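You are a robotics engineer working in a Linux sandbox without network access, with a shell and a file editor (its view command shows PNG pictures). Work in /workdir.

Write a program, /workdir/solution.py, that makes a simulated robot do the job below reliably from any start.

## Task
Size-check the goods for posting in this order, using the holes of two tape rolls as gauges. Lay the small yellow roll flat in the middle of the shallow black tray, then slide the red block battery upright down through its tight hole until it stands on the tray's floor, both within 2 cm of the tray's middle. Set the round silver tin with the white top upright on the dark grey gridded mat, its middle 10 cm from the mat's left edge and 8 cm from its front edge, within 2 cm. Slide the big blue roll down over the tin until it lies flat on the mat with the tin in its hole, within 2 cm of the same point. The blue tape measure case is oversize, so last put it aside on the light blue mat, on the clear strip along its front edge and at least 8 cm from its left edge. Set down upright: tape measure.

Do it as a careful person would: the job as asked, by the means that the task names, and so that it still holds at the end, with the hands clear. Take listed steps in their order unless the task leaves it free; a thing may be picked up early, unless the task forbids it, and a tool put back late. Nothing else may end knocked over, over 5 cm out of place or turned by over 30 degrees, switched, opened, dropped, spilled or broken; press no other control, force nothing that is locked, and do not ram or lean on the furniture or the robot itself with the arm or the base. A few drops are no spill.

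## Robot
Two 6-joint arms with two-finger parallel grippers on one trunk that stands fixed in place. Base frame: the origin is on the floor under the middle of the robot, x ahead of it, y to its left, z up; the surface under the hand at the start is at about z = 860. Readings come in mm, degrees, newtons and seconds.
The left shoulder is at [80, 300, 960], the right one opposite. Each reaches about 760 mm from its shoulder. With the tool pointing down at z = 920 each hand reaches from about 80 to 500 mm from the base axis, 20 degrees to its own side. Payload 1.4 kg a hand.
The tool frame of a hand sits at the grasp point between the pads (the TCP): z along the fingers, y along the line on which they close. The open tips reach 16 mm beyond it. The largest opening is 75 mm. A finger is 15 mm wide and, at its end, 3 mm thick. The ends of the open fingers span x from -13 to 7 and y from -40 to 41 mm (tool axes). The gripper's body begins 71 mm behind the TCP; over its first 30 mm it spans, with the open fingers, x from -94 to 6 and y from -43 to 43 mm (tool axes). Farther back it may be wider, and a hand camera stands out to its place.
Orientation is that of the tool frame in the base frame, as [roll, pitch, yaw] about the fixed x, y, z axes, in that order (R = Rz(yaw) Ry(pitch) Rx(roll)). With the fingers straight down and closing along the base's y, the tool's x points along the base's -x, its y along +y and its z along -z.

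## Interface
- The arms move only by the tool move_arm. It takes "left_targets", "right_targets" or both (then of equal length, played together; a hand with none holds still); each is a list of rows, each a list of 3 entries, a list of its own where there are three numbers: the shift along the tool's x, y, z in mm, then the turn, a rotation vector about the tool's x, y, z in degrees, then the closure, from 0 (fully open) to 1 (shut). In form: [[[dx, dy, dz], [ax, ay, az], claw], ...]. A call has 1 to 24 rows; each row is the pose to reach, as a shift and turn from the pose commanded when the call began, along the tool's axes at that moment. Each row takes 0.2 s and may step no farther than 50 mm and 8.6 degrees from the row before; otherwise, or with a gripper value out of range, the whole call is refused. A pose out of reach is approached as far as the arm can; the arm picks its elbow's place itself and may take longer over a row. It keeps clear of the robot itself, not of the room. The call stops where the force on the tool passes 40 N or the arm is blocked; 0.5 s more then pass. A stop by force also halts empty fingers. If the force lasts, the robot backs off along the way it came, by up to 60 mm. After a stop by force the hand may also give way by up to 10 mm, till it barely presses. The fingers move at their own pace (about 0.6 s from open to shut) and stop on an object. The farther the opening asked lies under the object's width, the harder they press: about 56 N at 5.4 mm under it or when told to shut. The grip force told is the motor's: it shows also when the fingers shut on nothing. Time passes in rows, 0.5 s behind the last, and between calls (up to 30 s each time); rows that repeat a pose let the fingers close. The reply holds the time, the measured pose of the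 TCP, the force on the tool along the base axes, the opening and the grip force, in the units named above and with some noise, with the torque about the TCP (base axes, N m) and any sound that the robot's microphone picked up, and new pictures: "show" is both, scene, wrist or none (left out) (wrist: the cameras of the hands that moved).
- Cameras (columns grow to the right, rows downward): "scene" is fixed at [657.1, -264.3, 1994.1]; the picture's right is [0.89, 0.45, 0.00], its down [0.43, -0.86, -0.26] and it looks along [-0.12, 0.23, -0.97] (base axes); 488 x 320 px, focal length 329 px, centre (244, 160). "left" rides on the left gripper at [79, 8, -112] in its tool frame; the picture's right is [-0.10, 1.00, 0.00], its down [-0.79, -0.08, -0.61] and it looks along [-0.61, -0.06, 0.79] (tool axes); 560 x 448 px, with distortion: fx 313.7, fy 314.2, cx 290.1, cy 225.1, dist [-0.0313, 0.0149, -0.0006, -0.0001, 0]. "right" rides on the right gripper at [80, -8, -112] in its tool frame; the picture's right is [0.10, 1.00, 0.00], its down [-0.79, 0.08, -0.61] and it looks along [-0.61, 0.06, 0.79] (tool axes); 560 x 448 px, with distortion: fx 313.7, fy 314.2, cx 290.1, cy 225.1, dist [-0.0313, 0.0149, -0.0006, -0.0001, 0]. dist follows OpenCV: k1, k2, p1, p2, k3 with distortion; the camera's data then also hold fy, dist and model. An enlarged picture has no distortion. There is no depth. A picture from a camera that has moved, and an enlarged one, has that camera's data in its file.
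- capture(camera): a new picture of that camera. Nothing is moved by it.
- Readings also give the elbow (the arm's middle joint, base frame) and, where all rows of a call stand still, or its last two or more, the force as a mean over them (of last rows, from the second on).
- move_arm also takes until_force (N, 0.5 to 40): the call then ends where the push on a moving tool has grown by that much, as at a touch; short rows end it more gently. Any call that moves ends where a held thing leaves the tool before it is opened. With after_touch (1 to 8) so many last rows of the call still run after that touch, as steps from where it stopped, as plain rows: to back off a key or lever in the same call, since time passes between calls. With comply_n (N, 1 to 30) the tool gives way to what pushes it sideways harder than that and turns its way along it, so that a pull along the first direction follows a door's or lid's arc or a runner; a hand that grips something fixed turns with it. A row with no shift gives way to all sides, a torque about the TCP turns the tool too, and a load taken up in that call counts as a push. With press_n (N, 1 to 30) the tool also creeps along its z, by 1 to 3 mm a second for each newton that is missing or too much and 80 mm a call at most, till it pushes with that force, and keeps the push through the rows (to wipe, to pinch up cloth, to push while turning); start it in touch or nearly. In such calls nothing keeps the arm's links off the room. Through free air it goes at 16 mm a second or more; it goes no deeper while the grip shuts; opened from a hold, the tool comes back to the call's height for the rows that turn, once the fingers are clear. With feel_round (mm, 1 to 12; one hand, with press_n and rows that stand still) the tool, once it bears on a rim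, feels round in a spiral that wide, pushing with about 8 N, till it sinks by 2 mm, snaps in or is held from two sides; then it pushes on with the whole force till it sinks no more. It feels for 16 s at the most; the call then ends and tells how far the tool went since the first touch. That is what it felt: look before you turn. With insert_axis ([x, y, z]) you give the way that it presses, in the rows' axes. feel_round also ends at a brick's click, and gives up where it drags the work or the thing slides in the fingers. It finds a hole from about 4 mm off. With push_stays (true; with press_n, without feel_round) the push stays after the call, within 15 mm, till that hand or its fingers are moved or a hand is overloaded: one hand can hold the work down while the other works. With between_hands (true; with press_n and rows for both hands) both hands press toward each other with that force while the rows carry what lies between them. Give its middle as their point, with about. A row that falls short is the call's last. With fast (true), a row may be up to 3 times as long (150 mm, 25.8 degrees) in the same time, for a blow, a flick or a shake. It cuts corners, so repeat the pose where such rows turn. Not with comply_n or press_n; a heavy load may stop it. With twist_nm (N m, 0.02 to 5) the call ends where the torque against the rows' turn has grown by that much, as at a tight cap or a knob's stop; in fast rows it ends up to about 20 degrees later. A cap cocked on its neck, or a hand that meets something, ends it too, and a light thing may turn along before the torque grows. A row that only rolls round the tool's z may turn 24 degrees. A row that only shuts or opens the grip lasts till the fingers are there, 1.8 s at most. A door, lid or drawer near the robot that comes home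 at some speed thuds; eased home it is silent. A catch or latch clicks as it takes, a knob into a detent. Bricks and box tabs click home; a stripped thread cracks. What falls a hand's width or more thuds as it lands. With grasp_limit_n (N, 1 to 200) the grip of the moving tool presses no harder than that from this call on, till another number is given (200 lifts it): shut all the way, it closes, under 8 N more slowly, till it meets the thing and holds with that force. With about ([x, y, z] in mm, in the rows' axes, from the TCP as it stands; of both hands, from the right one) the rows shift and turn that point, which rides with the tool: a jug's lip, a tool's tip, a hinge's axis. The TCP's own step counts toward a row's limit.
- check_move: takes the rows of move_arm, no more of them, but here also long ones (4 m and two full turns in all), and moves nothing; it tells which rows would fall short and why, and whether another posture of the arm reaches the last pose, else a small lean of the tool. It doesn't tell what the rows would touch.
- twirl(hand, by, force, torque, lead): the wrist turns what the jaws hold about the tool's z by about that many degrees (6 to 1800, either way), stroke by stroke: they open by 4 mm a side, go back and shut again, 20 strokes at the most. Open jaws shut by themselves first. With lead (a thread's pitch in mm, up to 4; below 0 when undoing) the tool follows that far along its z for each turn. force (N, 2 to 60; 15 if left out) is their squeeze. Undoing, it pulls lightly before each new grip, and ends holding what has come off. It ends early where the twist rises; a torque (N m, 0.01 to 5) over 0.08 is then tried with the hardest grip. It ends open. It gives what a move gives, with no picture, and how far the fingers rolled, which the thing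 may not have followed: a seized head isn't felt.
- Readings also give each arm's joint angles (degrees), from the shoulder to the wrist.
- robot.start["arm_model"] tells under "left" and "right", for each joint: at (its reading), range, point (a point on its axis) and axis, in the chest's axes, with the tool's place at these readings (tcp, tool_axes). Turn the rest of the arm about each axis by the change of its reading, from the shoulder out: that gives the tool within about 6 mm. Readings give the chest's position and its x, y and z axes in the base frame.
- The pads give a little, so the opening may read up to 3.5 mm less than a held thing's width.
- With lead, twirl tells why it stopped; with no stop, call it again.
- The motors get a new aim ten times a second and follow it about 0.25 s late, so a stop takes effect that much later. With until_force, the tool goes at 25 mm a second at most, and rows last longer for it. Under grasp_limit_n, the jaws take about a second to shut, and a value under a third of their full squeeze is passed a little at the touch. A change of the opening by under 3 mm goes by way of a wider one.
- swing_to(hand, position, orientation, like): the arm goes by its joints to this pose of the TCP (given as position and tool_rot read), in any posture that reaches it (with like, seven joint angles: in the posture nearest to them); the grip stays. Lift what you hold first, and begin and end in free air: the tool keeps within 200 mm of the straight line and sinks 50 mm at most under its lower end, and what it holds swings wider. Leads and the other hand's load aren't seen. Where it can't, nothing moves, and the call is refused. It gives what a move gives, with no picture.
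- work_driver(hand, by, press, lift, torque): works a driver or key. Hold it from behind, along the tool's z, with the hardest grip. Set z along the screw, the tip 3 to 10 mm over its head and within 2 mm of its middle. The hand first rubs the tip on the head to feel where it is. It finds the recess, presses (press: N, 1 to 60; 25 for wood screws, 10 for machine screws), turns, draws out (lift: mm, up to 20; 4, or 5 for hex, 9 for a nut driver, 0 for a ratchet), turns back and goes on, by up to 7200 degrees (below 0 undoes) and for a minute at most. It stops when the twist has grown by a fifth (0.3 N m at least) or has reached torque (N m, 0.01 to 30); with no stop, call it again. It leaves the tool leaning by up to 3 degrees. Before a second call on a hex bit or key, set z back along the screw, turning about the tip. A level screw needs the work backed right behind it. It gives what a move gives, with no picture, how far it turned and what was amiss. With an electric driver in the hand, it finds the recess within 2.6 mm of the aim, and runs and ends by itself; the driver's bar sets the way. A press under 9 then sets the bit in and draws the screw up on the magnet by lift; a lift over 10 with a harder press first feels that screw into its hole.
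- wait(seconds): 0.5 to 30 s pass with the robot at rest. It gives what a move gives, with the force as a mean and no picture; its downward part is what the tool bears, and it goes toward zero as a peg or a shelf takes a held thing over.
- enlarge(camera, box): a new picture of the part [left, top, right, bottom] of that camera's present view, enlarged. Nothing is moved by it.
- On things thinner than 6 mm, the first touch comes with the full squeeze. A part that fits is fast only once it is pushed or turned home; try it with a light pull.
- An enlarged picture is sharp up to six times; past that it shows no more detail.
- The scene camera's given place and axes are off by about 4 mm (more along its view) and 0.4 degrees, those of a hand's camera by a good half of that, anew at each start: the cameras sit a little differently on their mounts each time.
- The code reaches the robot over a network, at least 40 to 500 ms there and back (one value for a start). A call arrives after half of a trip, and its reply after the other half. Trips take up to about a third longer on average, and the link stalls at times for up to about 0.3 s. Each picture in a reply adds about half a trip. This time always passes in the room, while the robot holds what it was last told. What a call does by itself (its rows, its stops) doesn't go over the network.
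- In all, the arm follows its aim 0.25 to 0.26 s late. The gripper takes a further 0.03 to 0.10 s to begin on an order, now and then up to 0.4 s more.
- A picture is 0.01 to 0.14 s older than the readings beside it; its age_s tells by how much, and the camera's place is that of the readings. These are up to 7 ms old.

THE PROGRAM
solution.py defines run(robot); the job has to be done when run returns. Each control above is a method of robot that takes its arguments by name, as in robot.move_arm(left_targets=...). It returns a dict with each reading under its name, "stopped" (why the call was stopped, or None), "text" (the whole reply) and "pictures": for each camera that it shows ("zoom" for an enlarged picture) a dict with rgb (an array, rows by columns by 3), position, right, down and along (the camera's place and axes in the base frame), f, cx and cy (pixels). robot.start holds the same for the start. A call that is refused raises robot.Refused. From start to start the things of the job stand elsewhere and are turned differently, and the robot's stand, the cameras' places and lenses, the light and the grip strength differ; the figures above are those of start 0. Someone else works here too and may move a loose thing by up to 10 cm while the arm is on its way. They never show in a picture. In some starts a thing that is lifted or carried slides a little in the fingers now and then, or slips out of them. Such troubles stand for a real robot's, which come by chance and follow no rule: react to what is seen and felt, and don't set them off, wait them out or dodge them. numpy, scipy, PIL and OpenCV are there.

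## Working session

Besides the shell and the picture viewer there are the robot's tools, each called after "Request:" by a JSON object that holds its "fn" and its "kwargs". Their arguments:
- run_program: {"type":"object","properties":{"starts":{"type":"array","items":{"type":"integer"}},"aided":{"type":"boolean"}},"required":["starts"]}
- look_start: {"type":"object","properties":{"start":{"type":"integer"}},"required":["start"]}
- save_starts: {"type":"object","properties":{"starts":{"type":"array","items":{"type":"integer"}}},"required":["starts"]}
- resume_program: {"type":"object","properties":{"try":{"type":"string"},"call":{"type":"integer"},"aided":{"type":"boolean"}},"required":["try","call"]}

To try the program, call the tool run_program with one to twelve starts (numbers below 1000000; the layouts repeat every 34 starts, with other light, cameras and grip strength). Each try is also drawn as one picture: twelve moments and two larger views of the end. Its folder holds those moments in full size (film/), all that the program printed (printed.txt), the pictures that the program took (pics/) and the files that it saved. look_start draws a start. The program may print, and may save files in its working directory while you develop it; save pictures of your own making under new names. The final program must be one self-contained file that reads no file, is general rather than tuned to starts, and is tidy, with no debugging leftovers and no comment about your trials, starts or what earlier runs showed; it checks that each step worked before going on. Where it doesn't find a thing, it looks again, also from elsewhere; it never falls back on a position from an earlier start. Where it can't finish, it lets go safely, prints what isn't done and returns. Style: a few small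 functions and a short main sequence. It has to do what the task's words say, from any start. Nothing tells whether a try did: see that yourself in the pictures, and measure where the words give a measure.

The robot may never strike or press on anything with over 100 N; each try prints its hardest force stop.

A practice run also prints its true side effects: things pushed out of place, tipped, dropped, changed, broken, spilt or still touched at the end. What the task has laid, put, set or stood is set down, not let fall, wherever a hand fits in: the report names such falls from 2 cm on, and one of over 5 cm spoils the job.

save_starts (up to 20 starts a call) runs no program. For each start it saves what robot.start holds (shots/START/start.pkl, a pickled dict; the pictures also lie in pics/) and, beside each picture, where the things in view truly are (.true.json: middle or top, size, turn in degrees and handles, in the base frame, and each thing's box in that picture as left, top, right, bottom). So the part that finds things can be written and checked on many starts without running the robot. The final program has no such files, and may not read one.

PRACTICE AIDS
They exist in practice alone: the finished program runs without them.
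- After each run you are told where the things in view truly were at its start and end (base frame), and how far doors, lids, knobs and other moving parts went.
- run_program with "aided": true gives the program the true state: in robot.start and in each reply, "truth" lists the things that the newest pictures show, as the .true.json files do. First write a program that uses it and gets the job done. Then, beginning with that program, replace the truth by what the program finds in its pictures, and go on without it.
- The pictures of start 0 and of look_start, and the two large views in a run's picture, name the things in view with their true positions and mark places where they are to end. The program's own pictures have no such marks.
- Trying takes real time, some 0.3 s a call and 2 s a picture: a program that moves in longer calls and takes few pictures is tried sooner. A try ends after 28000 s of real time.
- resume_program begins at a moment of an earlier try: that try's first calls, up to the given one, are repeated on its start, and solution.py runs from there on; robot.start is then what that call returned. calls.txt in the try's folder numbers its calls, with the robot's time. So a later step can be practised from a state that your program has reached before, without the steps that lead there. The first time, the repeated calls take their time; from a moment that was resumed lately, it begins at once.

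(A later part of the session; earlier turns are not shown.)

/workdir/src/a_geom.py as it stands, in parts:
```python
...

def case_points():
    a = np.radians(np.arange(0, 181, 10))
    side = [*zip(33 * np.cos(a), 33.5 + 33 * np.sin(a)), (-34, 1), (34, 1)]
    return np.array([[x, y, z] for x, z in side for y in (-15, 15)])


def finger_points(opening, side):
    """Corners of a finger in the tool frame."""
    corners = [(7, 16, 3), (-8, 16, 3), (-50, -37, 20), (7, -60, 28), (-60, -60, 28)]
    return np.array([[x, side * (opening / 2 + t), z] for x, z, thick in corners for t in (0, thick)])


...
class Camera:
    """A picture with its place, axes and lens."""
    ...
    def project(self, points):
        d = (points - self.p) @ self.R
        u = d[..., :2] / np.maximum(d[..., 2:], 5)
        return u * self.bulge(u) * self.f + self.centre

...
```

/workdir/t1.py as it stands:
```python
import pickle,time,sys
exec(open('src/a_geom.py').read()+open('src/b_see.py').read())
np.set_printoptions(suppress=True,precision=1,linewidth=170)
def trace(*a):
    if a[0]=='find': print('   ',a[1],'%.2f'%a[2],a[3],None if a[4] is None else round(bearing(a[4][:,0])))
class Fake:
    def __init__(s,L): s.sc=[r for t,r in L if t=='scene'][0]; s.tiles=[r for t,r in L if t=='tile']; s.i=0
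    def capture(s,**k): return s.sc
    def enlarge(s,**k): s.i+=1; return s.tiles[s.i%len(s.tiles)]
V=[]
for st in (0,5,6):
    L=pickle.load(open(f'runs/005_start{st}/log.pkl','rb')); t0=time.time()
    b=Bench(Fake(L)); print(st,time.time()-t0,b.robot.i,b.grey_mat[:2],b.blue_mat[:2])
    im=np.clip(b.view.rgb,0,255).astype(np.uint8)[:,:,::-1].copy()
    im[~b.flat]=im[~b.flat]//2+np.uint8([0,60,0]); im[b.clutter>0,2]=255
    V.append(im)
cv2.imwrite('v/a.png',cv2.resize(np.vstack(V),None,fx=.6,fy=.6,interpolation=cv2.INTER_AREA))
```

```bash
cd /workdir; python3 - <<'E'
s=open('src/a_geom.py').read()
a=s.index('def case_points'); b=s.index('def finger_points')
s=s[:a]+'''def case_points():
    """The tape measure: an arch with a raised disc on either side."""
    c, s = np.cos(np.radians(np.arange(0, 360, 10))), np.sin(np.radians(np.arange(0, 360, 10)))
    arch = [*zip(34.2 * np.sign(c[:19]) * np.abs(c[:19]) ** 0.75, 23.7 + 42.8 * s[:19]), (-34.2, 0), (34.2, 0)]
    return np.array([[x, y, z] for side, half in ((arch, 14.4), (zip(26 * c, 30 + 26 * s), 18))
                     for x, z in side for y in (-half, half)])


'''+s[b:]
open('src/a_geom.py','w').write(s)
E
cat > t6.py <<'E'
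import os
exec(open('t1.py').read().split('V=[]')[0])
out={};V=[]
for i in sorted(int(x) for x in os.listdir('shots')):
    d=pickle.load(open(f'shots/{i}/start.pkl','rb'))
    for s in('left','right'):
        c=Camera(d['pictures'][s]); p=np.array(d[s+'_position']); R=Rotation.from_euler('xyz',d[s+'_tool_rot'],degrees=True).as_matrix()
        g=cv2.GaussianBlur(c.rgb[...,0],(0,0),.7); row=[]
        for sg in(-1,1):
            u=c.project(np.array([7,sg*39,16.])@R.T+p); a,b=np.round(u).astype(int)
            w=g[b-25:b+25,a-22:a+22]; th=(np.median(w[:5])+np.percentile(w,5))/2
            W=cv2.resize(w,None,fx=4,fy=4,interpolation=cv2.INTER_CUBIC)<th
            n,lab=cv2.connectedComponents(W.astype(np.uint8)); k=np.bincount(lab[-1][lab[-1]>0]).argmax() if (lab[-1]>0).any() else 0
            ys,xs=np.nonzero(lab==k); t=ys<ys.min()+12
            row+=[(xs[t].mean()+.5)/4-.5+a-22-u[0],(ys.min())/4-.5+b-25-u[1]]
            if i<4: V.append(cv2.resize(c.rgb[b-25:b+25,a-22:a+22,::-1],None,fx=2,fy=2))
        out.setdefault(s,[]).append(row)
for s in out:
    o=np.array(out[s]); print(s,np.median(o,0),'sd',o.std(0)); print(np.c_[(o[:,0]+o[:,2])/2,(o[:,1]+o[:,3])/2,o[:,2]-o[:,0],o[:,3]-o[:,1]].T)
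E
python3 t6.py
```

```text
left [-0.2  3.8  1.7  3. ] sd [3.6 3.2 4.1 3.3]
[[ 0.6 -6.9  7.4  0.8 -1.   0.9  3.4 -3.8 -1.4 -3.7  3.4  4.9  3.4  0.5 -2.9 -1.3  1.5  0.6  2.9  0.2  7.8  2.7  2.4 -6.1]
 [ 1.4  3.5  5.   7.8 -0.2  4.   6.9  0.9  3.4 -1.2  5.1  0.1 -0.8  1.2 -3.4  2.6  5.1  1.6  3.9  9.   5.8  4.   9.9  2.3]
 [ 1.4  0.1  1.   2.4  1.4  6.7  1.3  2.8  1.3  0.6 -1.5 -1.6  0.4  3.4  4.3 -1.5  4.   0.  -2.9 -2.3  7.3 -0.7 -0.9 -4.4]
 [ 0.2 -0.9 -0.1  0.  -0.3 -0.9 -0.2 -1.4 -0.8 -0.5 -0.  -0.3 -0.7 -0.5 -0.1  0.6  0.   0.  -0.3  0.6 -0.  -0.5 -0.1  0.1]]
right [-0.4  2.9 -0.3  3.2] sd [3.7 3.  3.7 3. ]
[[ 1.3  0.5 -0.5  5.9 -3.4 -1.1  2.7 -2.  -1.6  1.  -0.5 -1.   4.4 -2.2 -7.   4.1 -1.3  1.  -4.3 -6.5  1.   5.2  2.9 -5.2]
 [ 3.4  2.5  5.5  2.1  2.4  5.5  2.2  1.7  2.9 -1.   1.6  5.8  4.  -1.8  1.5  5.6  9.5  4.9  6.9 10.4  3.8  3.4  2.2 -1.9]
 [ 5.   1.4  2.2 -0.3 -1.9  0.3 -2.3 -1.9 -2.1 -1.3 -3.1 -2.3 -3.9 -1.4  5.5  1.5 -3.3  5.6  0.4  0.4  0.2  2.5  0.9 -1.3]
 [ 0.6  0.7 -0.   0.2  0.6 -0.6 -0.5 -1.2  0.2  0.  -1.6 -0.5 -0.4  0.7  0.5  0.   0.3  0.5  0.3  0.3  0.7 -0.   0.1 -0.5]]
```

```bash
cd /workdir; ls; cat src/a_geom.py
```

```text
an1.py
an2.py
base.py
exp1.py
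exp2.py
exp3.py
kin.py
pics
res1.pkl
runs
shots
solution.py
src
start0
t1.py
t2.py
t3.py
t4.py
t5.py
t6.py
tab.py
v
vis.py
"""Gauges a battery and a tin with two tape rolls and puts the oversize tape measure aside.

The scene camera gives a top view of the bench. Hand pictures are matched to that view to get the
true pose of a hand, and the outlines of the things are fitted in both. Units are mm and degrees.
"""
import copy

import cv2
import numpy as np
from scipy import ndimage
from scipy.spatial.transform import Rotation

BENCH, TRAY_FLOOR, GREY_MAT, BLUE_MAT = 860.0, 863.0, 862.0, 864.0
NEAR, FAR, RIGHT, LEFT = 260, 860, -620, 560
WOOD = np.array([170.0, 135.0, 88.0])
UP = np.array([0.0, 0.0, 1.0])


class Trouble(Exception):
    """A step went otherwise than planned."""


# ---------------------------------------------------------------- geometry

def turn(vector):
    return cv2.Rodrigues(np.radians(np.asarray(vector, float)))[0]


def turn_of(R):
    return Rotation.from_matrix(R).as_rotvec(degrees=True)


def wrap(angle, period=360):
    return (angle + period / 2) % period - period / 2


def bearing(v):
    return np.degrees(np.arctan2(v[1], v[0]))


def apart(a, b):
    return np.hypot(a[0] - b[0], a[1] - b[1])


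def aim(heading, tilt):
    """Tool axes with level jaws, the fingers leaning from straight down toward the heading."""
    return turn(heading * UP) @ turn([0, -tilt, 0]) @ np.diag([-1.0, 1.0, -1.0])


def angles_of(R):
    heading = bearing(R[:, 1]) - 90
    finger = turn(-heading * UP) @ R[:, 2]
    return heading, np.degrees(np.arctan2(finger[0], -finger[2]))


def prism(length, width, radius, heights):
    """Corner points of an upright block with rounded edges; a cylinder at the largest radius."""
    a = np.radians(np.arange(0, 360, 7.5) + 3.75)
    x = np.sign(np.cos(a)) * (length / 2 - radius) + radius * np.cos(a)
    y = np.sign(np.sin(a)) * (width / 2 - radius) + radius * np.sin(a)
    return np.vstack([np.column_stack([x, y, np.full_like(x, z)]) for z in heights])


def case_points():
    """The tape measure: an arch with a raised disc on either side."""
    c, s = np.cos(np.radians(np.arange(0, 360, 10))), np.sin(np.radians(np.arange(0, 360, 10)))
    arch = [*zip(34.2 * np.sign(c[:19]) * np.abs(c[:19]) ** 0.75, 23.7 + 42.8 * s[:19]), (-34.2, 0), (34.2, 0)]
    return np.array([[x, y, z] for side, half in ((arch, 14.4), (zip(26 * c, 30 + 26 * s), 18))
                     for x, z in side for y in (-half, half)])


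def finger_points(opening, side):
    """Corners of a finger in the tool frame."""
    corners = [(7, 16, 3), (-8, 16, 3), (-50, -37, 20), (7, -60, 28), (-60, -60, 28)]
    return np.array([[x, side * (opening / 2 + t), z] for x, z, thick in corners for t in (0, thick)])


def hand_points(opening):
    """Points on the edges of the fingers, the gripper's body and its camera, in the tool frame."""
    edges = [np.linspace(f[i], f[j], 14) for f in (finger_points(opening, 1), finger_points(opening, -1))
             for i, j in ((0, 6), (1, 7), (2, 4), (3, 5), (1, 3))]
    body = [[x, y, z] for x in (-94, -45, 7) for y in np.linspace(-60, 60, 7) for z in (-57, -100)]
    box = np.array([[a, b, c] for a in (-14, 0, 14) for b in (-22, -7, 7, 22) for c in (-28, -14, 0)])
    camera = box @ turn([0, -37.7, 0]).T + [80, 0, -112]
    return np.vstack([*edges, body, camera])


class Camera:
    """A picture with its place, axes and lens."""

    def __init__(self, shot):
        self.rgb = shot["rgb"].astype(np.float32)
        self.p = np.array(shot["position"], float)
        self.R = Rotation.from_matrix(np.column_stack([shot["right"], shot["down"], shot["along"]])).as_matrix()
        self.f = np.array([shot["f"], shot.get("fy", shot["f"])])
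        self.centre = np.array([shot["cx"], shot["cy"]]) - 0.5
        self.k = np.array(shot.get("dist", [0, 0]))
        self.free = np.ones(self.rgb.shape[:2], bool)

    def placed(self, p, R):
        other = copy.copy(self)
        other.p, other.R = p, R
        return other

    def bulge(self, u):
        r2 = np.minimum((u ** 2).sum(-1, keepdims=True), 2)
        return 1 + self.k[0] * r2 + self.k[1] * r2 ** 2

    def project(self, points):
        d = (points - self.p) @ self.R
        u = d[..., :2] / np.maximum(d[..., 2:], 5)
        return u * self.bulge(u) * self.f + self.centre

    def rays(self, pixels):
        u = seen = (pixels - self.centre) / self.f
        for _ in range(3):
            u = seen / self.bulge(u)
        return np.concatenate([u, np.ones_like(u[..., :1])], -1) @ self.R.T

    def on_level(self, rays, z):
        return self.p + rays * (z - self.p[2]) / np.minimum(rays[..., 2:], -0.01)

    def pixels(self):
        rows, columns = self.free.shape
        return np.dstack(np.meshgrid(np.arange(columns), np.arange(rows))).astype(float)

    def covered(self, points, grow=0):
        """The pixels that a convex body takes up."""
        mask = np.zeros(self.free.shape, np.uint8)
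        cv2.fillConvexPoly(mask, cv2.convexHull(np.round(self.project(points)).astype(np.int32)), 1)
        return grown(mask, grow)


def grown(mask, by):
    """A mask widened by so many pixels, or narrowed for a negative number."""
    disc = cv2.getStructuringElement(cv2.MORPH_ELLIPSE, (2 * abs(int(by)) + 1,) * 2)
    return (cv2.dilate if by > 0 else cv2.erode)(mask.astype(np.uint8), disc) > 0


def sample(image, pixels, mode=cv2.INTER_LINEAR):
    return cv2.remap(image.astype(np.float32), pixels.astype(np.float32), None, mode)
```

```bash
cd /workdir; cat src/b_see.py
```

```text
# ---------------------------------------------------------------- things and their outlines

def colours(rgb):
    """For each kind of surface, how much each pixel of a white-balanced picture looks like it."""
    r, g, b = np.moveaxis(cv2.GaussianBlur(rgb, (0, 0), 0.7) + 4, -1, 0)
    rg, gb, br = (r - g) / (r + g), (g - b) / (g + b), (b - r) / (b + r)

    def over(value, low, high):
        return np.clip((value - low) / (high - low), 0, 1)

    azure = over(-rg, 0.28, 0.42) * over(b, 60, 110)
    cool = over(br, -0.24, -0.12)
    return {"red": over(rg, 0.2, 0.42),
            "yellow": over(gb, 0.3, 0.52) * over(rg, -0.02, 0.03) * over(-rg, -0.3, -0.22),
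            "blue": over(br, 0.1, 0.28) * (1 - azure),
            "white": cool * over(np.minimum(r, b), 105, 160),
            "dark": np.maximum(over(br, -0.29, -0.19) * over(-g, -135, -100), over(-g, -60, -38)) * (1 - azure),
            "azure": azure,
            "wood": (1 - cool) * over(-gb, -0.45, -0.33) * over(-rg, -0.28, -0.2) * over(rg, 0, 0.04)}


class Thing:
    """A thing's shape and the pose of the middle of its foot, as last seen."""

    def __init__(self, name, colour, body, face=None, hole=0, is_round=True):
        self.name, self.colour, self.body, self.hole, self.is_round = name, colour, body, hole, is_round
        self.face = body if face is None else face
        self.size = np.ptp(body, axis=0)
        self.p, self.R = None, np.eye(3)

    def points(self):
        return self.body @ self.R.T + self.p


def outline(camera, points, p, R):
    """Evenly spread points of a convex shape that lie on its outline, and the outward directions there."""
    pixels = camera.project(points @ R.T + p)
    a = cv2.convexHull(pixels.astype(np.float32), returnPoints=False)[:, 0]
    b = np.roll(a, -1)
    sides = pixels[b] - pixels[a]
    lengths = np.linalg.norm(sides, axis=1) + 1e-9
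    ends = np.cumsum(lengths)
    along = (np.arange(120) + 0.5) / 120 * ends[-1]
    i = np.searchsorted(ends, along)
    rest = ((ends[i] - along) / lengths[i])[:, None]
    return points[a[i]] * rest + points[b[i]] * (1 - rest), sides[i, ::-1] * [1, -1] / lengths[i, None]


def edges_near(camera, image, pixels, normals, reach):
    """How far along each normal the colour ends, whether it does, and whether that place is in view."""
    steps = np.arange(-reach - 3, reach + 4)
    lines = pixels[:, None] + normals[:, None] * steps[:, None]
    free = ndimage.minimum_filter1d(sample(camera.free, lines), 7, axis=1)[:, 3:-3] > 0.99
    drop = ndimage.correlate1d(sample(image, lines), [0.2, 0.35, 0.45, 0, -0.45, -0.35, -0.2], axis=1)[:, 3:-3] * free
    steps = steps[3:-3]
    best = np.argmax(drop * (1 - 0.4 * np.abs(steps) / reach), axis=1)
    peak = drop[np.arange(len(best)), best]
    weights = np.clip(drop - 0.5 * peak[:, None], 0, 1) * (np.abs(steps - steps[best, None]) <= 3) + 1e-9
    return (weights * steps).sum(1) / weights.sum(1), peak > 0.3, free[:, reach]


def fit_outline(camera, image, points, p, R, spread, reaches=(10, 6, 3, 2, 2), axes=np.eye(3)):
    """Moves a shape onto the edges of its colour; spread tells how far it may shift and turn along the axes.

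    Returns the pose and the share of the visible outline that lies on such edges.
    """
    scale = camera.f[0] / np.linalg.norm(p - camera.p)
    spread = np.append(spread, 0.5)
    x = np.zeros(7)

    def pose(x):
        return p + axes @ (x * spread)[:3], turn(axes @ (x * spread)[3:6]) @ R

    def project(x, local):
        at, Rx = pose(x)
        return camera.project(local @ Rx.T + at)

    for reach in reaches:
        local, normals = outline(camera, points, *pose(x))
        pixels = project(x, local)
        off, found, visible = edges_near(camera, image, pixels, normals, int(reach * scale) + 2)
        if (found & visible).sum() < 20:
            return p, R, 0.0
        J = np.column_stack([((project(x + e, local) - pixels) * normals).sum(1) * 100 for e in np.eye(7)[:6] / 100]
                            + [np.full(len(off), spread[6])])
        off, step = off - x[6] * spread[6], np.zeros(7)
        for soft in (reach, reach / 2, reach / 4):
            weights = (found & visible) / (1 + ((off - J @ step) / (soft * scale)) ** 2) ** 2 / 4
            step = np.linalg.solve(J.T * weights @ J + np.eye(7), J.T * weights @ off - x)
        x += step
    miss = np.abs(off - J @ step)[visible] / (0.5 + 0.015 * np.ptp(points, axis=0).max()) / max(scale, 1.5)
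    return *pose(x), float(np.sum(found[visible] / (1 + miss ** 4)) / max(visible.sum(), 50))


def blobs(camera, image, thing, level):
    """Places on a level where a patch of the thing's colour and about its size is seen."""
    _, _, stats, middles = cv2.connectedComponentsWithStats(grown((image > 0.5) & camera.free, -1).astype(np.uint8))
    for area, middle in zip(stats[1:, cv2.CC_STAT_AREA], middles[1:]):
        p = camera.on_level(camera.rays(middle), level + thing.face[:, 2].mean())
        p[2] = level
        if area > 80 and 0.2 < area / (camera.covered(thing.face + p).sum() + 1) < 2.2:
            yield p


def find(camera, thing, level_at, within=np.inf):
    """Looks for a standing thing, where it last was and else wherever its colour shows; notes its pose."""
    image = colours(camera.rgb)[thing.colour]
    spread = [15, 15, 0, 0, 0, 0 if thing.is_round else 20]

    def fitted(p, R):
        for _ in range(2):
            p, R, score = fit_outline(camera, image, thing.face, np.append(p[:2], level_at(p)), R, spread)
        inside = camera.covered(thing.face @ R.T + p) & camera.free
        return score * min(1, image[inside].sum() / (0.4 * inside.sum() + 1)), p, R

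    fits = [] if thing.p is None else [fitted(thing.p, turn(bearing(thing.R[:, 0]) * UP))]
    if not fits or fits[0][0] < 0.8:
        fits += [fitted(p, turn(yaw * UP)) for p in blobs(camera, image, thing, BENCH)
                 if thing.p is None or apart(p, thing.p) < within
                 for yaw in ([0] if thing.is_round else range(0, 180, 45))]
    score, p, R = max(fits, key=lambda fit: fit[0], default=(0, None, None))
    trace("find", thing.name, score, p, R, camera, thing)
    if score > 0.6:
        thing.p, thing.R = p, R
    return score > 0.6


# ---------------------------------------------------------------- the bench from above

def top_view(robot, box=(NEAR + 60, FAR - 60, RIGHT + 90, LEFT - 90)):
    """Joins enlarged scene pictures of a part of the bench into a top view with a pixel per mm."""
    scene = Camera(robot.capture(camera="scene")["pictures"]["scene"])
    x, y, z = scene.p
    view = Camera({"rgb": np.zeros((FAR - NEAR, LEFT - RIGHT, 3)), "position": scene.p, "right": [0, -1, 0],
                   "down": [-1, 0, 0], "along": [0, 0, -1], "f": z - BENCH, "cx": LEFT - y, "cy": FAR - x})
    ground = view.on_level(view.rays(view.pixels()), BENCH)
    wanted = scene.project(ground[((ground[..., :2] > box[::2]) & (ground[..., :2] < box[1::2])).all(-1)])
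    full = np.array(scene.free.shape[::-1])
    low, high = np.clip(wanted.min(0), 0, full), np.clip(wanted.max(0), 0, full)
    tile = full * min(scene.f[0] / (z - BENCH) * 0.92, 0.5)
    counts = np.maximum(np.ceil((high - low - 4) / (tile - 4)), 1).astype(int)
    starts = [np.linspace(a, b - t, n) if n > 1 else [(a + b - t) / 2] for a, b, t, n in zip(low, high, tile, counts)]
    corners = [np.clip([u, v], 0, full - tile - 0.01) for u in starts[0] for v in starts[1]]
    cameras = [Camera(robot.enlarge(camera="scene", box=[*c.tolist(), *(c + tile).tolist()])["pictures"]["zoom"])
               for c in corners if ((wanted > c) & (wanted < c + tile)).all(1).any()]
    total = np.zeros(view.free.shape)
    for camera in [scene] + cameras:
        pixels = camera.project(ground)
        border = np.minimum(pixels, np.array(camera.free.shape[::-1]) - 1 - pixels).min(-1)
        weight = np.clip(border, 0, 8) * (1e-4 if camera is scene else 1)
        view.rgb += sample(camera.rgb, pixels) * weight[..., None]
        total += weight
    view.rgb /= np.maximum(total, 1e-9)[..., None]
    view.free = total > 0
    return view


def front_corners(view, mask, level):
    """The front left and front right corners of a mat, and its directions to the back and to the right."""
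    count, labels, stats, _ = cv2.connectedComponentsWithStats(grown(grown(mask, -7), 7).astype(np.uint8))
    if count < 2 or stats[1:, cv2.CC_STAT_AREA].max() < 15000:
        raise Trouble("a mat is not in view")
    mat = labels == 1 + np.argmax(stats[1:, cv2.CC_STAT_AREA])
    columns = np.flatnonzero(mat.any(0))
    front = len(mat) - 0.5 - np.argmax(mat[::-1, columns], axis=0)
    half = len(columns) // 2
    slope = np.median((front[-half:] - front[:half]) / (columns[-half:] - columns[:half]))
    offset = np.median(front - slope * columns)
    rows = np.flatnonzero(mat.any(1))[-110:-25]
    sides = np.argmax(mat[rows], axis=1) - 0.5, mat.shape[1] - 0.5 - np.argmax(mat[rows, ::-1], axis=1)
    ends = [np.median(side + slope * (rows - offset - slope * side)) for side in sides]
    left, right = (view.on_level(view.rays(np.array([u, offset + slope * u])), level) for u in ends)
    across = (right - left) / apart(left, right)
    return left, right, np.cross(UP, across), across


class Bench:
    """The first top view with its mats and clutter, and the things of the job."""

    def __init__(self, robot):
        self.robot = robot
        self.tray = Thing("tray", "dark", prism(150, 110, 8, (0, 22)), is_round=False)
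        self.yellow = Thing("yellow roll", "yellow", prism(62, 62, 31, (0, 19)), hole=34.5)
        self.battery = Thing("battery", "red", prism(26.5, 17.5, 2, (0, 45.5)), is_round=False)
        self.tin = Thing("tin", "white", prism(60, 60, 30, (0, 23)), prism(55.5, 55.5, 27.75, (23,)))
        self.blue = Thing("blue roll", "blue", prism(112, 112, 56, (0, 25)), hole=76)
        self.case = Thing("tape measure", "dark", case_points(), is_round=False)
        self.things = [self.tray, self.yellow, self.battery, self.tin, self.blue, self.case]
        self.view = view = top_view(robot)
        ground = view.on_level(view.rays(view.pixels()), BENCH)
        self.gain = (WOOD / np.median(view.rgb[view.free & (np.abs(ground[..., 0] - 460) < 90)], axis=0)).astype(np.float32)
        view.rgb *= self.gain
        kinds = {name: image > 0.5 for name, image in colours(view.rgb).items()}
        grey = colours(cv2.medianBlur(view.rgb, 5))["dark"] > 0.5
        self.blue_mat = front_corners(view, grown(grown(kinds["azure"], 2), -2), BLUE_MAT)
        ahead = (ground - self.blue_mat[0]) @ self.blue_mat[2]
        self.grey_mat = front_corners(view, grown(grown(grey | kinds["azure"], 2), -2) & (ahead > -60), GREY_MAT)
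        on_grey, on_blue = (view.covered(np.array([a, b, a + 450 * back, b + 450 * back]))
                            for a, b, back, _ in (self.grey_mat, self.blue_mat))
        self.levels = np.select([on_blue, on_grey], [BLUE_MAT, GREY_MAT], BENCH)
        plain = np.select([on_blue, on_grey], [kinds["azure"], grey], kinds["wood"])
        plain = grown(grown(plain, 3), -3) & view.free
        self.clutter = ~plain & (ahead > -130)
        self.flat = grown(plain, -3)
        for thing in self.things:
            if find(view, thing, self.level_at):
                self.flat &= ~view.covered(thing.points(), 5)
                self.clutter &= ~view.covered(thing.points(), 12)
        self.clutter = grown(grown(self.clutter, -1), 1) * np.where(on_blue, 55.0, 20.0)

    def cell(self, points):
        """The top view's row and column under each point."""
        rows = np.clip(FAR - points[..., 0], 0, FAR - NEAR - 1).astype(int)
        return rows, np.clip(LEFT - points[..., 1], 0, LEFT - RIGHT - 1).astype(int)

    def level_at(self, p):
        tray = self.tray
        if tray.p is not None and (np.abs((p - tray.p) @ tray.R)[:2] < tray.size[:2] / 2).all():
            return TRAY_FLOOR
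        return self.levels[self.cell(p)]

    def look_for(self, *things):
        """Finds things with the scene camera, first around the first one's last place, then on the whole bench."""
        last = things[0].p
        for box in ([] if last is None else [[(last[0] - 90, last[0] + 90, last[1] - 90, last[1] + 90)]]) + [[]]:
            view = top_view(self.robot, *box)
            view.rgb *= self.gain
            missing = [thing.name for thing in things if not find(view, thing, self.level_at)]
            if not missing:
                return
        raise Trouble("not seen: " + ", ".join(missing))


# ---------------------------------------------------------------- where a hand's camera truly is

def texture(rgb, mask):
    """The fine pattern of a picture, free of its lighting."""
    grey, mask = np.log(rgb.mean(-1) + 12), mask.astype(np.float32)
    fine, coarse = (cv2.GaussianBlur(grey * mask, (0, 0), s) / (cv2.GaussianBlur(mask, (0, 0), s) + 1e-4) for s in (1.3, 6))
    detail = (fine - coarse) * mask
    return detail / (np.abs(detail) + 0.04)


def expected_picture(camera, bench):
    """The flat parts of the bench as this camera should see them: colours, mask and 3-D points."""
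    rays = camera.rays(camera.pixels())
    points = camera.on_level(rays, bench.levels[bench.cell(camera.on_level(rays, GREY_MAT))][..., None])
    pixels = bench.view.project(points)
    flat = (sample(bench.flat, pixels) > 0.99) & (rays[..., 2] < -0.17 * np.linalg.norm(rays, axis=-1))
    return sample(bench.view.rgb, pixels), flat, points


def match_patches(camera, bench, reach, stride, half=18):
    """Bench points, and the pixels at which the picture shows their surroundings."""
    expected, flat, points = expected_picture(camera, bench)
    wanted, seen = texture(expected, flat), np.pad(texture(camera.rgb, camera.free), reach)
    usable = cv2.blur((flat & camera.free).astype(np.float32), (2 * half + 1,) * 2) > 0.8
    pairs = []
    for v in range(half, flat.shape[0] - half, stride):
        for u in range(half, flat.shape[1] - half, stride):
            if not usable[v, u]:
                continue
            window = seen[v - half:v + half + 1 + 2 * reach, u - half:u + half + 1 + 2 * reach]
            c = cv2.matchTemplate(window, wanted[v - half:v + half + 1, u - half:u + half + 1], cv2.TM_CCOEFF_NORMED)
            _, top, _, (a, b) = cv2.minMaxLoc(c)
            if top > 0.5 and 0 < min(a, b) and max(a, b) < 2 * reach:
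                du, dv = ((hi - lo) / 2 / (2 * top - hi - lo + 1e-6) for lo, hi in (c[b, a - 1:a + 2:2], c[b - 1:b + 2:2, a]))
                pairs.append([*points[v, u], u + a + du - reach, v + b + dv - reach])
    return np.reshape(pairs, (-1, 5))


def locate(camera, bench, spread, reach):
    """The camera moved to where its picture fits the bench, or None."""
    random = np.random.default_rng(0)
    prior = np.diag(1 / np.repeat(spread, 3) ** 2)
    x = np.zeros(6)

    def moved(x):
        return camera.placed(camera.p + x[:3], turn(x[3:]) @ camera.R)

    for reach, stride in ((reach, 20), (8, 14), (4, 14)):
        pairs = match_patches(moved(x), bench, reach, stride)
        if len(pairs) < 12:
            return None

        def misses(x):
            return moved(x).project(pairs[:, :3]) - pairs[:, 3:]

        miss = misses(x)
        J = np.dstack([misses(x + e) - miss for e in np.eye(6) / 10]) * 10
        trios = [random.choice(len(pairs), 3, replace=False) for _ in range(300)]
        guesses = [np.linalg.solve(np.einsum("nai,naj", J[i], J[i]) + prior, -np.einsum("nai,na", J[i], miss[i]) - prior @ x)
                   for i in trios]
        x = x + max(guesses, key=lambda g: np.exp(-((miss + J @ g) ** 2).sum(1) / 12).sum() - (x + g) @ prior @ (x + g) / 4)
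        for soft in (3, 3, 2, 2, 1, 1, 1):
            miss = misses(x)
            weighted = J / (1 + (miss ** 2).sum(1) / soft ** 2)[:, None, None] ** 2
            x = x - np.linalg.solve(np.einsum("nai,naj", weighted, J) + prior, np.einsum("nai,na", weighted, miss) + prior @ x)
    agreeing = (np.linalg.norm(misses(x), axis=1) < 1.5).sum()
    trace("locate", agreeing, len(pairs), x)
    return moved(x) if agreeing >= max(20, 0.35 * len(pairs)) else None
```

```bash
cd /workdir; cat kin.py; echo ------; cat base.py; echo -----; cat exp3.py; echo ----; cat t1.py; ls runs
```

```text
import numpy as np, pickle
from scipy.spatial.transform import Rotation as Rot
from scipy.optimize import least_squares
IDX=[0,1,3,4,5,6]
class Arm:
    def __init__(s,start,side):
        m=start['arm_model'][side]
        s.at=np.array(m['at'])[IDX]; s.rng=np.array(m['range'])[IDX]
        c=np.array(start['chest position'])
        s.pt=np.array(m['point'])[IDX]+c; s.ax=np.array(m['axis'])[IDX]; s.ax/=np.linalg.norm(s.ax,axis=1)[:,None]
        s.p=np.array(m['tcp'])+c; s.R=Rot.from_matrix(np.array(m['tool_axes']).T).as_matrix()
    def fk(s,q,full=False):
        R=np.eye(3);t=np.zeros(3);P=[];A=[]
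        for i in range(6):
            P.append(R@s.pt[i]+t);A.append(R@s.ax[i])
            Ri=Rot.from_rotvec(s.ax[i]*np.radians(q[i]-s.at[i])).as_matrix()
            t=t+R@(s.pt[i]-Ri@s.pt[i]);R=R@Ri
        if full: return R@s.p+t,R@s.R,np.array(P),np.array(A)
        return R@s.p+t,R@s.R
    def ik(s,p,R,q0=None):
        q=(s.at if q0 is None else np.array(q0,float)).copy()
        for it in range(80):
            pp,RR,P,A=s.fk(q,True)
            e=np.r_[p-pp,200*Rot.from_matrix(R@RR.T).as_rotvec()]
            if np.abs(e).max()<.05:break
            J=np.vstack([np.cross(A,pp-P).T,200*A.T])
            d=np.degrees(np.linalg.solve(J.T@J+25*np.eye(6),J.T@e))
            d*=min(1,15/np.abs(d).max())
            q=np.clip(q+d,s.rng[:,0],s.rng[:,1])
        return q,np.linalg.norm(e)
def rot(yaw,tilt):
    return Rot.from_euler('z',yaw,degrees=True).as_matrix()@Rot.from_euler('y',-tilt,degrees=True).as_matrix()@np.diag([-1.,1,-1])
if __name__=='__main__':
    st=pickle.load(open('shots/0/start.pkl','rb'))
    A={s:Arm(st,s) for s in('left','right')}
    for nm,side,p in [('tray far','right',(530,40,900)),('tray far hi','right',(530,40,940)),('tray near','right',(480,-60,900)),('tin far','left',(699,313,875)),('tin far','left',(699,213,910)),('tin near','left',(649,263,875)),('tm','right',(677,-65,905)),('tm','right',(627,-150,905))]:
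        a=A[side];b=np.array([60,300 if side=='left' else -300])
        az=np.degrees(np.arctan2(p[1]-b[1],p[0]-b[0]))
        print(nm,p,'r',np.hypot(p[0]-b[0],p[1]-b[1]).round(),'az',az.round())
        for dy in(0,30,60,90,115,140):
            ok=[]
            for t in range(-60,75,5):
                q,e=a.ik(np.array(p,float),rot(az+dy,t))
                if e<1: ok.append((t,int(q[2])))
            print('   dyaw',dy,ok[:4],ok[-1:])
------
import numpy as np, pickle
from scipy.spatial.transform import Rotation as Rot
from scipy.optimize import least_squares
IDX=[0,1,3,4,5,6]
class Arm:
    def __init__(s,start,side):
        m=start['arm_model'][side]
        s.at=np.array(m['at'])[IDX]; s.rng=np.array(m['range'])[IDX]
        c=np.array(start['chest position'])
        s.pt=np.array(m['point'])[IDX]+c; s.ax=np.array(m['axis'])[IDX]; s.ax/=np.linalg.norm(s.ax,axis=1)[:,None]
        s.p=np.array(m['tcp'])+c; s.R=Rot.from_matrix(np.array(m['tool_axes']).T).as_matrix()
    def fk(s,q,full=False):
        R=np.eye(3);t=np.zeros(3);P=[];A=[]
        for i in range(6):
            P.append(R@s.pt[i]+t);A.append(R@s.ax[i])
            Ri=Rot.from_rotvec(s.ax[i]*np.radians(q[i]-s.at[i])).as_matrix()
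            t=t+R@(s.pt[i]-Ri@s.pt[i]);R=R@Ri
        if full: return R@s.p+t,R@s.R,np.array(P),np.array(A)
        return R@s.p+t,R@s.R
    def ik(s,p,R,q0=None):
        q=(s.at if q0 is None else np.array(q0,float)).copy()
        for it in range(80):
            pp,RR,P,A=s.fk(q,True)
            e=np.r_[p-pp,200*Rot.from_matrix(R@RR.T).as_rotvec()]
            if np.abs(e).max()<.05:break
            J=np.vstack([np.cross(A,pp-P).T,200*A.T])
            d=np.degrees(np.linalg.solve(J.T@J+25*np.eye(6),J.T@e))
            d*=min(1,15/np.abs(d).max())
            q=np.clip(q+d,s.rng[:,0],s.rng[:,1])
        return q,np.linalg.norm(e)
def rot(yaw,tilt):
    return Rot.from_euler('z',yaw,degrees=True).as_matrix()@Rot.from_euler('y',-tilt,degrees=True).as_matrix()@np.diag([-1.,1,-1])

import cv2
LOG=[]
def log(tag,r,**kw):
    LOG.append((tag,dict(r,**kw))); return r
def dump(): pickle.dump(LOG,open('log.pkl','wb'))
def pose(r,s): return np.array(r[s+'_position'],float),Rot.from_euler('xyz',r[s+'_tool_rot'],degrees=True).as_matrix()
def proj(c,P):
    d=np.array(P,float)-c['position']
    return np.stack([c['cx']+c['f']*(d@c['right'])/(d@c['along']),c['cy']+c['f']*(d@c['down'])/(d@c['along'])],-1)
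class H:
    def __init__(s,robot,side):
        s.robot=robot; s.side=side; s.r=robot.start; s.claw=0; s.arm=Arm(robot.start,side); s.cmd=pose(s.r,side); s.g=1 if side=='left' else -1
    def q(s): return np.array(s.r[s.side+'_joint angles'])[IDX]
    def swing(s,p,R):
        q,e=s.arm.ik(np.array(p,float),R,s.q())
        s.r=s.robot.swing_to(hand=s.side,position=list(map(float,p)),orientation=Rot.from_matrix(R).as_euler('xyz',degrees=True).tolist(),like=np.insert(q,2,0).tolist())
        s.cmd=(np.array(p,float),R); s.rep('swing')
    def rep(s,tag):
        qc,e=s.arm.ik(*s.cmd,s.q()); p1,R1=pose(s.r,s.side)
        log(tag,s.r,side=s.side,qc=qc,cmd=s.cmd)
        0 and print(tag,s.side,s.cmd[0].round(1),'err',(p1-s.cmd[0]).round(1),'dq',(s.q()-qc).round(1),'ik %.1f'%e,s.r[s.side+'_contact_force'],s.r[s.side+'_width'],s.r['stopped'],s.r['clock'])
    def go(s,p,R=None,step=30,show=None,hold=1,tag='go',**kw):
        p0,R0=s.cmd; R=R0 if R is None else R
        d=R0.T@(np.array(p,float)-p0); a=np.degrees(Rot.from_matrix(R0.T@R).as_rotvec())
        n=int(max(1,np.ceil(np.linalg.norm(d)/step),np.ceil(np.linalg.norm(a)/7)))
        n=min(n,24-hold)
        rows=[[(d*min(k,n)/n).tolist(),(a*min(k,n)/n).tolist(),s.claw] for k in range(1,n+1+hold)]
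        if show: kw['show']=show
        s.r=s.robot.move_arm(**{s.side+'_targets':rows},**kw)
        s.cmd=(np.array(p,float),R); s.rep(tag)
        return s.r
def survey(robot):
    c=log('scene',robot.capture(camera='scene'))['pictures']['scene']
    X,Y=np.meshgrid(np.arange(330,800,20),np.arange(-520,460,20))
    U=proj(c,np.stack([X,Y,860+0*X],-1).reshape(-1,3))
    lo=np.maximum(U.min(0),0);hi=np.minimum(U.max(0),[488,320])
    z=1150/c['f']/0.95
    w=np.array([488,320])/z
    n=np.ceil((hi-lo)/(w-4)).astype(int)
    for x in np.linspace(lo[0],hi[0]-w[0],n[0]):
        for y in np.linspace(lo[1],hi[1]-w[1],n[1]):
            if ((U>[x,y])&(U<[x,y]+w)).all(1).any():
                log('tile',robot.enlarge(camera='scene',box=[float(x),float(y),float(x+w[0]),float(y+w[1])]))
-----
def run(robot):
    log('start',robot.start)
    l,r=[H(robot,s) for s in('left','right')]
    for h in (l,r): h.go(h.cmd[0]+[0,0,110],rot(0,0))
    r.swing([520,-130,940],rot(10,45))
    l.swing([450,110,1060],rot(-75,35))
    log('pic',robot.capture(camera='left'),rr=robot.wait(seconds=.5))
    c=LOG[-1][1]['pictures']['left']
    u=proj(c,[460,-135,960]); log('pic',robot.enlarge(camera='left',box=[u[0]-130,max(0,u[1]-100),u[0]+130,u[1]+100]),rr=robot.wait(seconds=.5))
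    r.go([500,-130,980],rot(10,15))
    u=proj(c,[480,-135,1000]); log('pic',robot.enlarge(camera='left',box=[u[0]-130,max(0,u[1]-100),u[0]+130,u[1]+100]),rr=robot.wait(seconds=.5))
    dump()
----
import pickle,time,sys
exec(open('src/a_geom.py').read()+open('src/b_see.py').read())
np.set_printoptions(suppress=True,precision=1,linewidth=170)
def trace(*a):
    if a[0]=='find': print('   ',a[1],'%.2f'%a[2],a[3],None if a[4] is None else round(bearing(a[4][:,0])))
class Fake:
    def __init__(s,L): s.sc=[r for t,r in L if t=='scene'][0]; s.tiles=[r for t,r in L if t=='tile']; s.i=0
    def capture(s,**k): return s.sc
    def enlarge(s,**k): s.i+=1; return s.tiles[s.i%len(s.tiles)]
V=[]
for st in (0,5,6):
    L=pickle.load(open(f'runs/005_start{st}/log.pkl','rb')); t0=time.time()
    b=Bench(Fake(L)); print(st,time.time()-t0,b.robot.i,b.grey_mat[:2],b.blue_mat[:2])
    im=np.clip(b.view.rgb,0,255).astype(np.uint8)[:,:,::-1].copy()
    im[~b.flat]=im[~b.flat]//2+np.uint8([0,60,0]); im[b.clutter>0,2]=255
    V.append(im)
cv2.imwrite('v/a.png',cv2.resize(np.vstack(V),None,fx=.6,fy=.6,interpolation=cv2.INTER_AREA))
003_start0
004_start0
005_start0
005_start5
005_start6
006_start3
007_start3
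```

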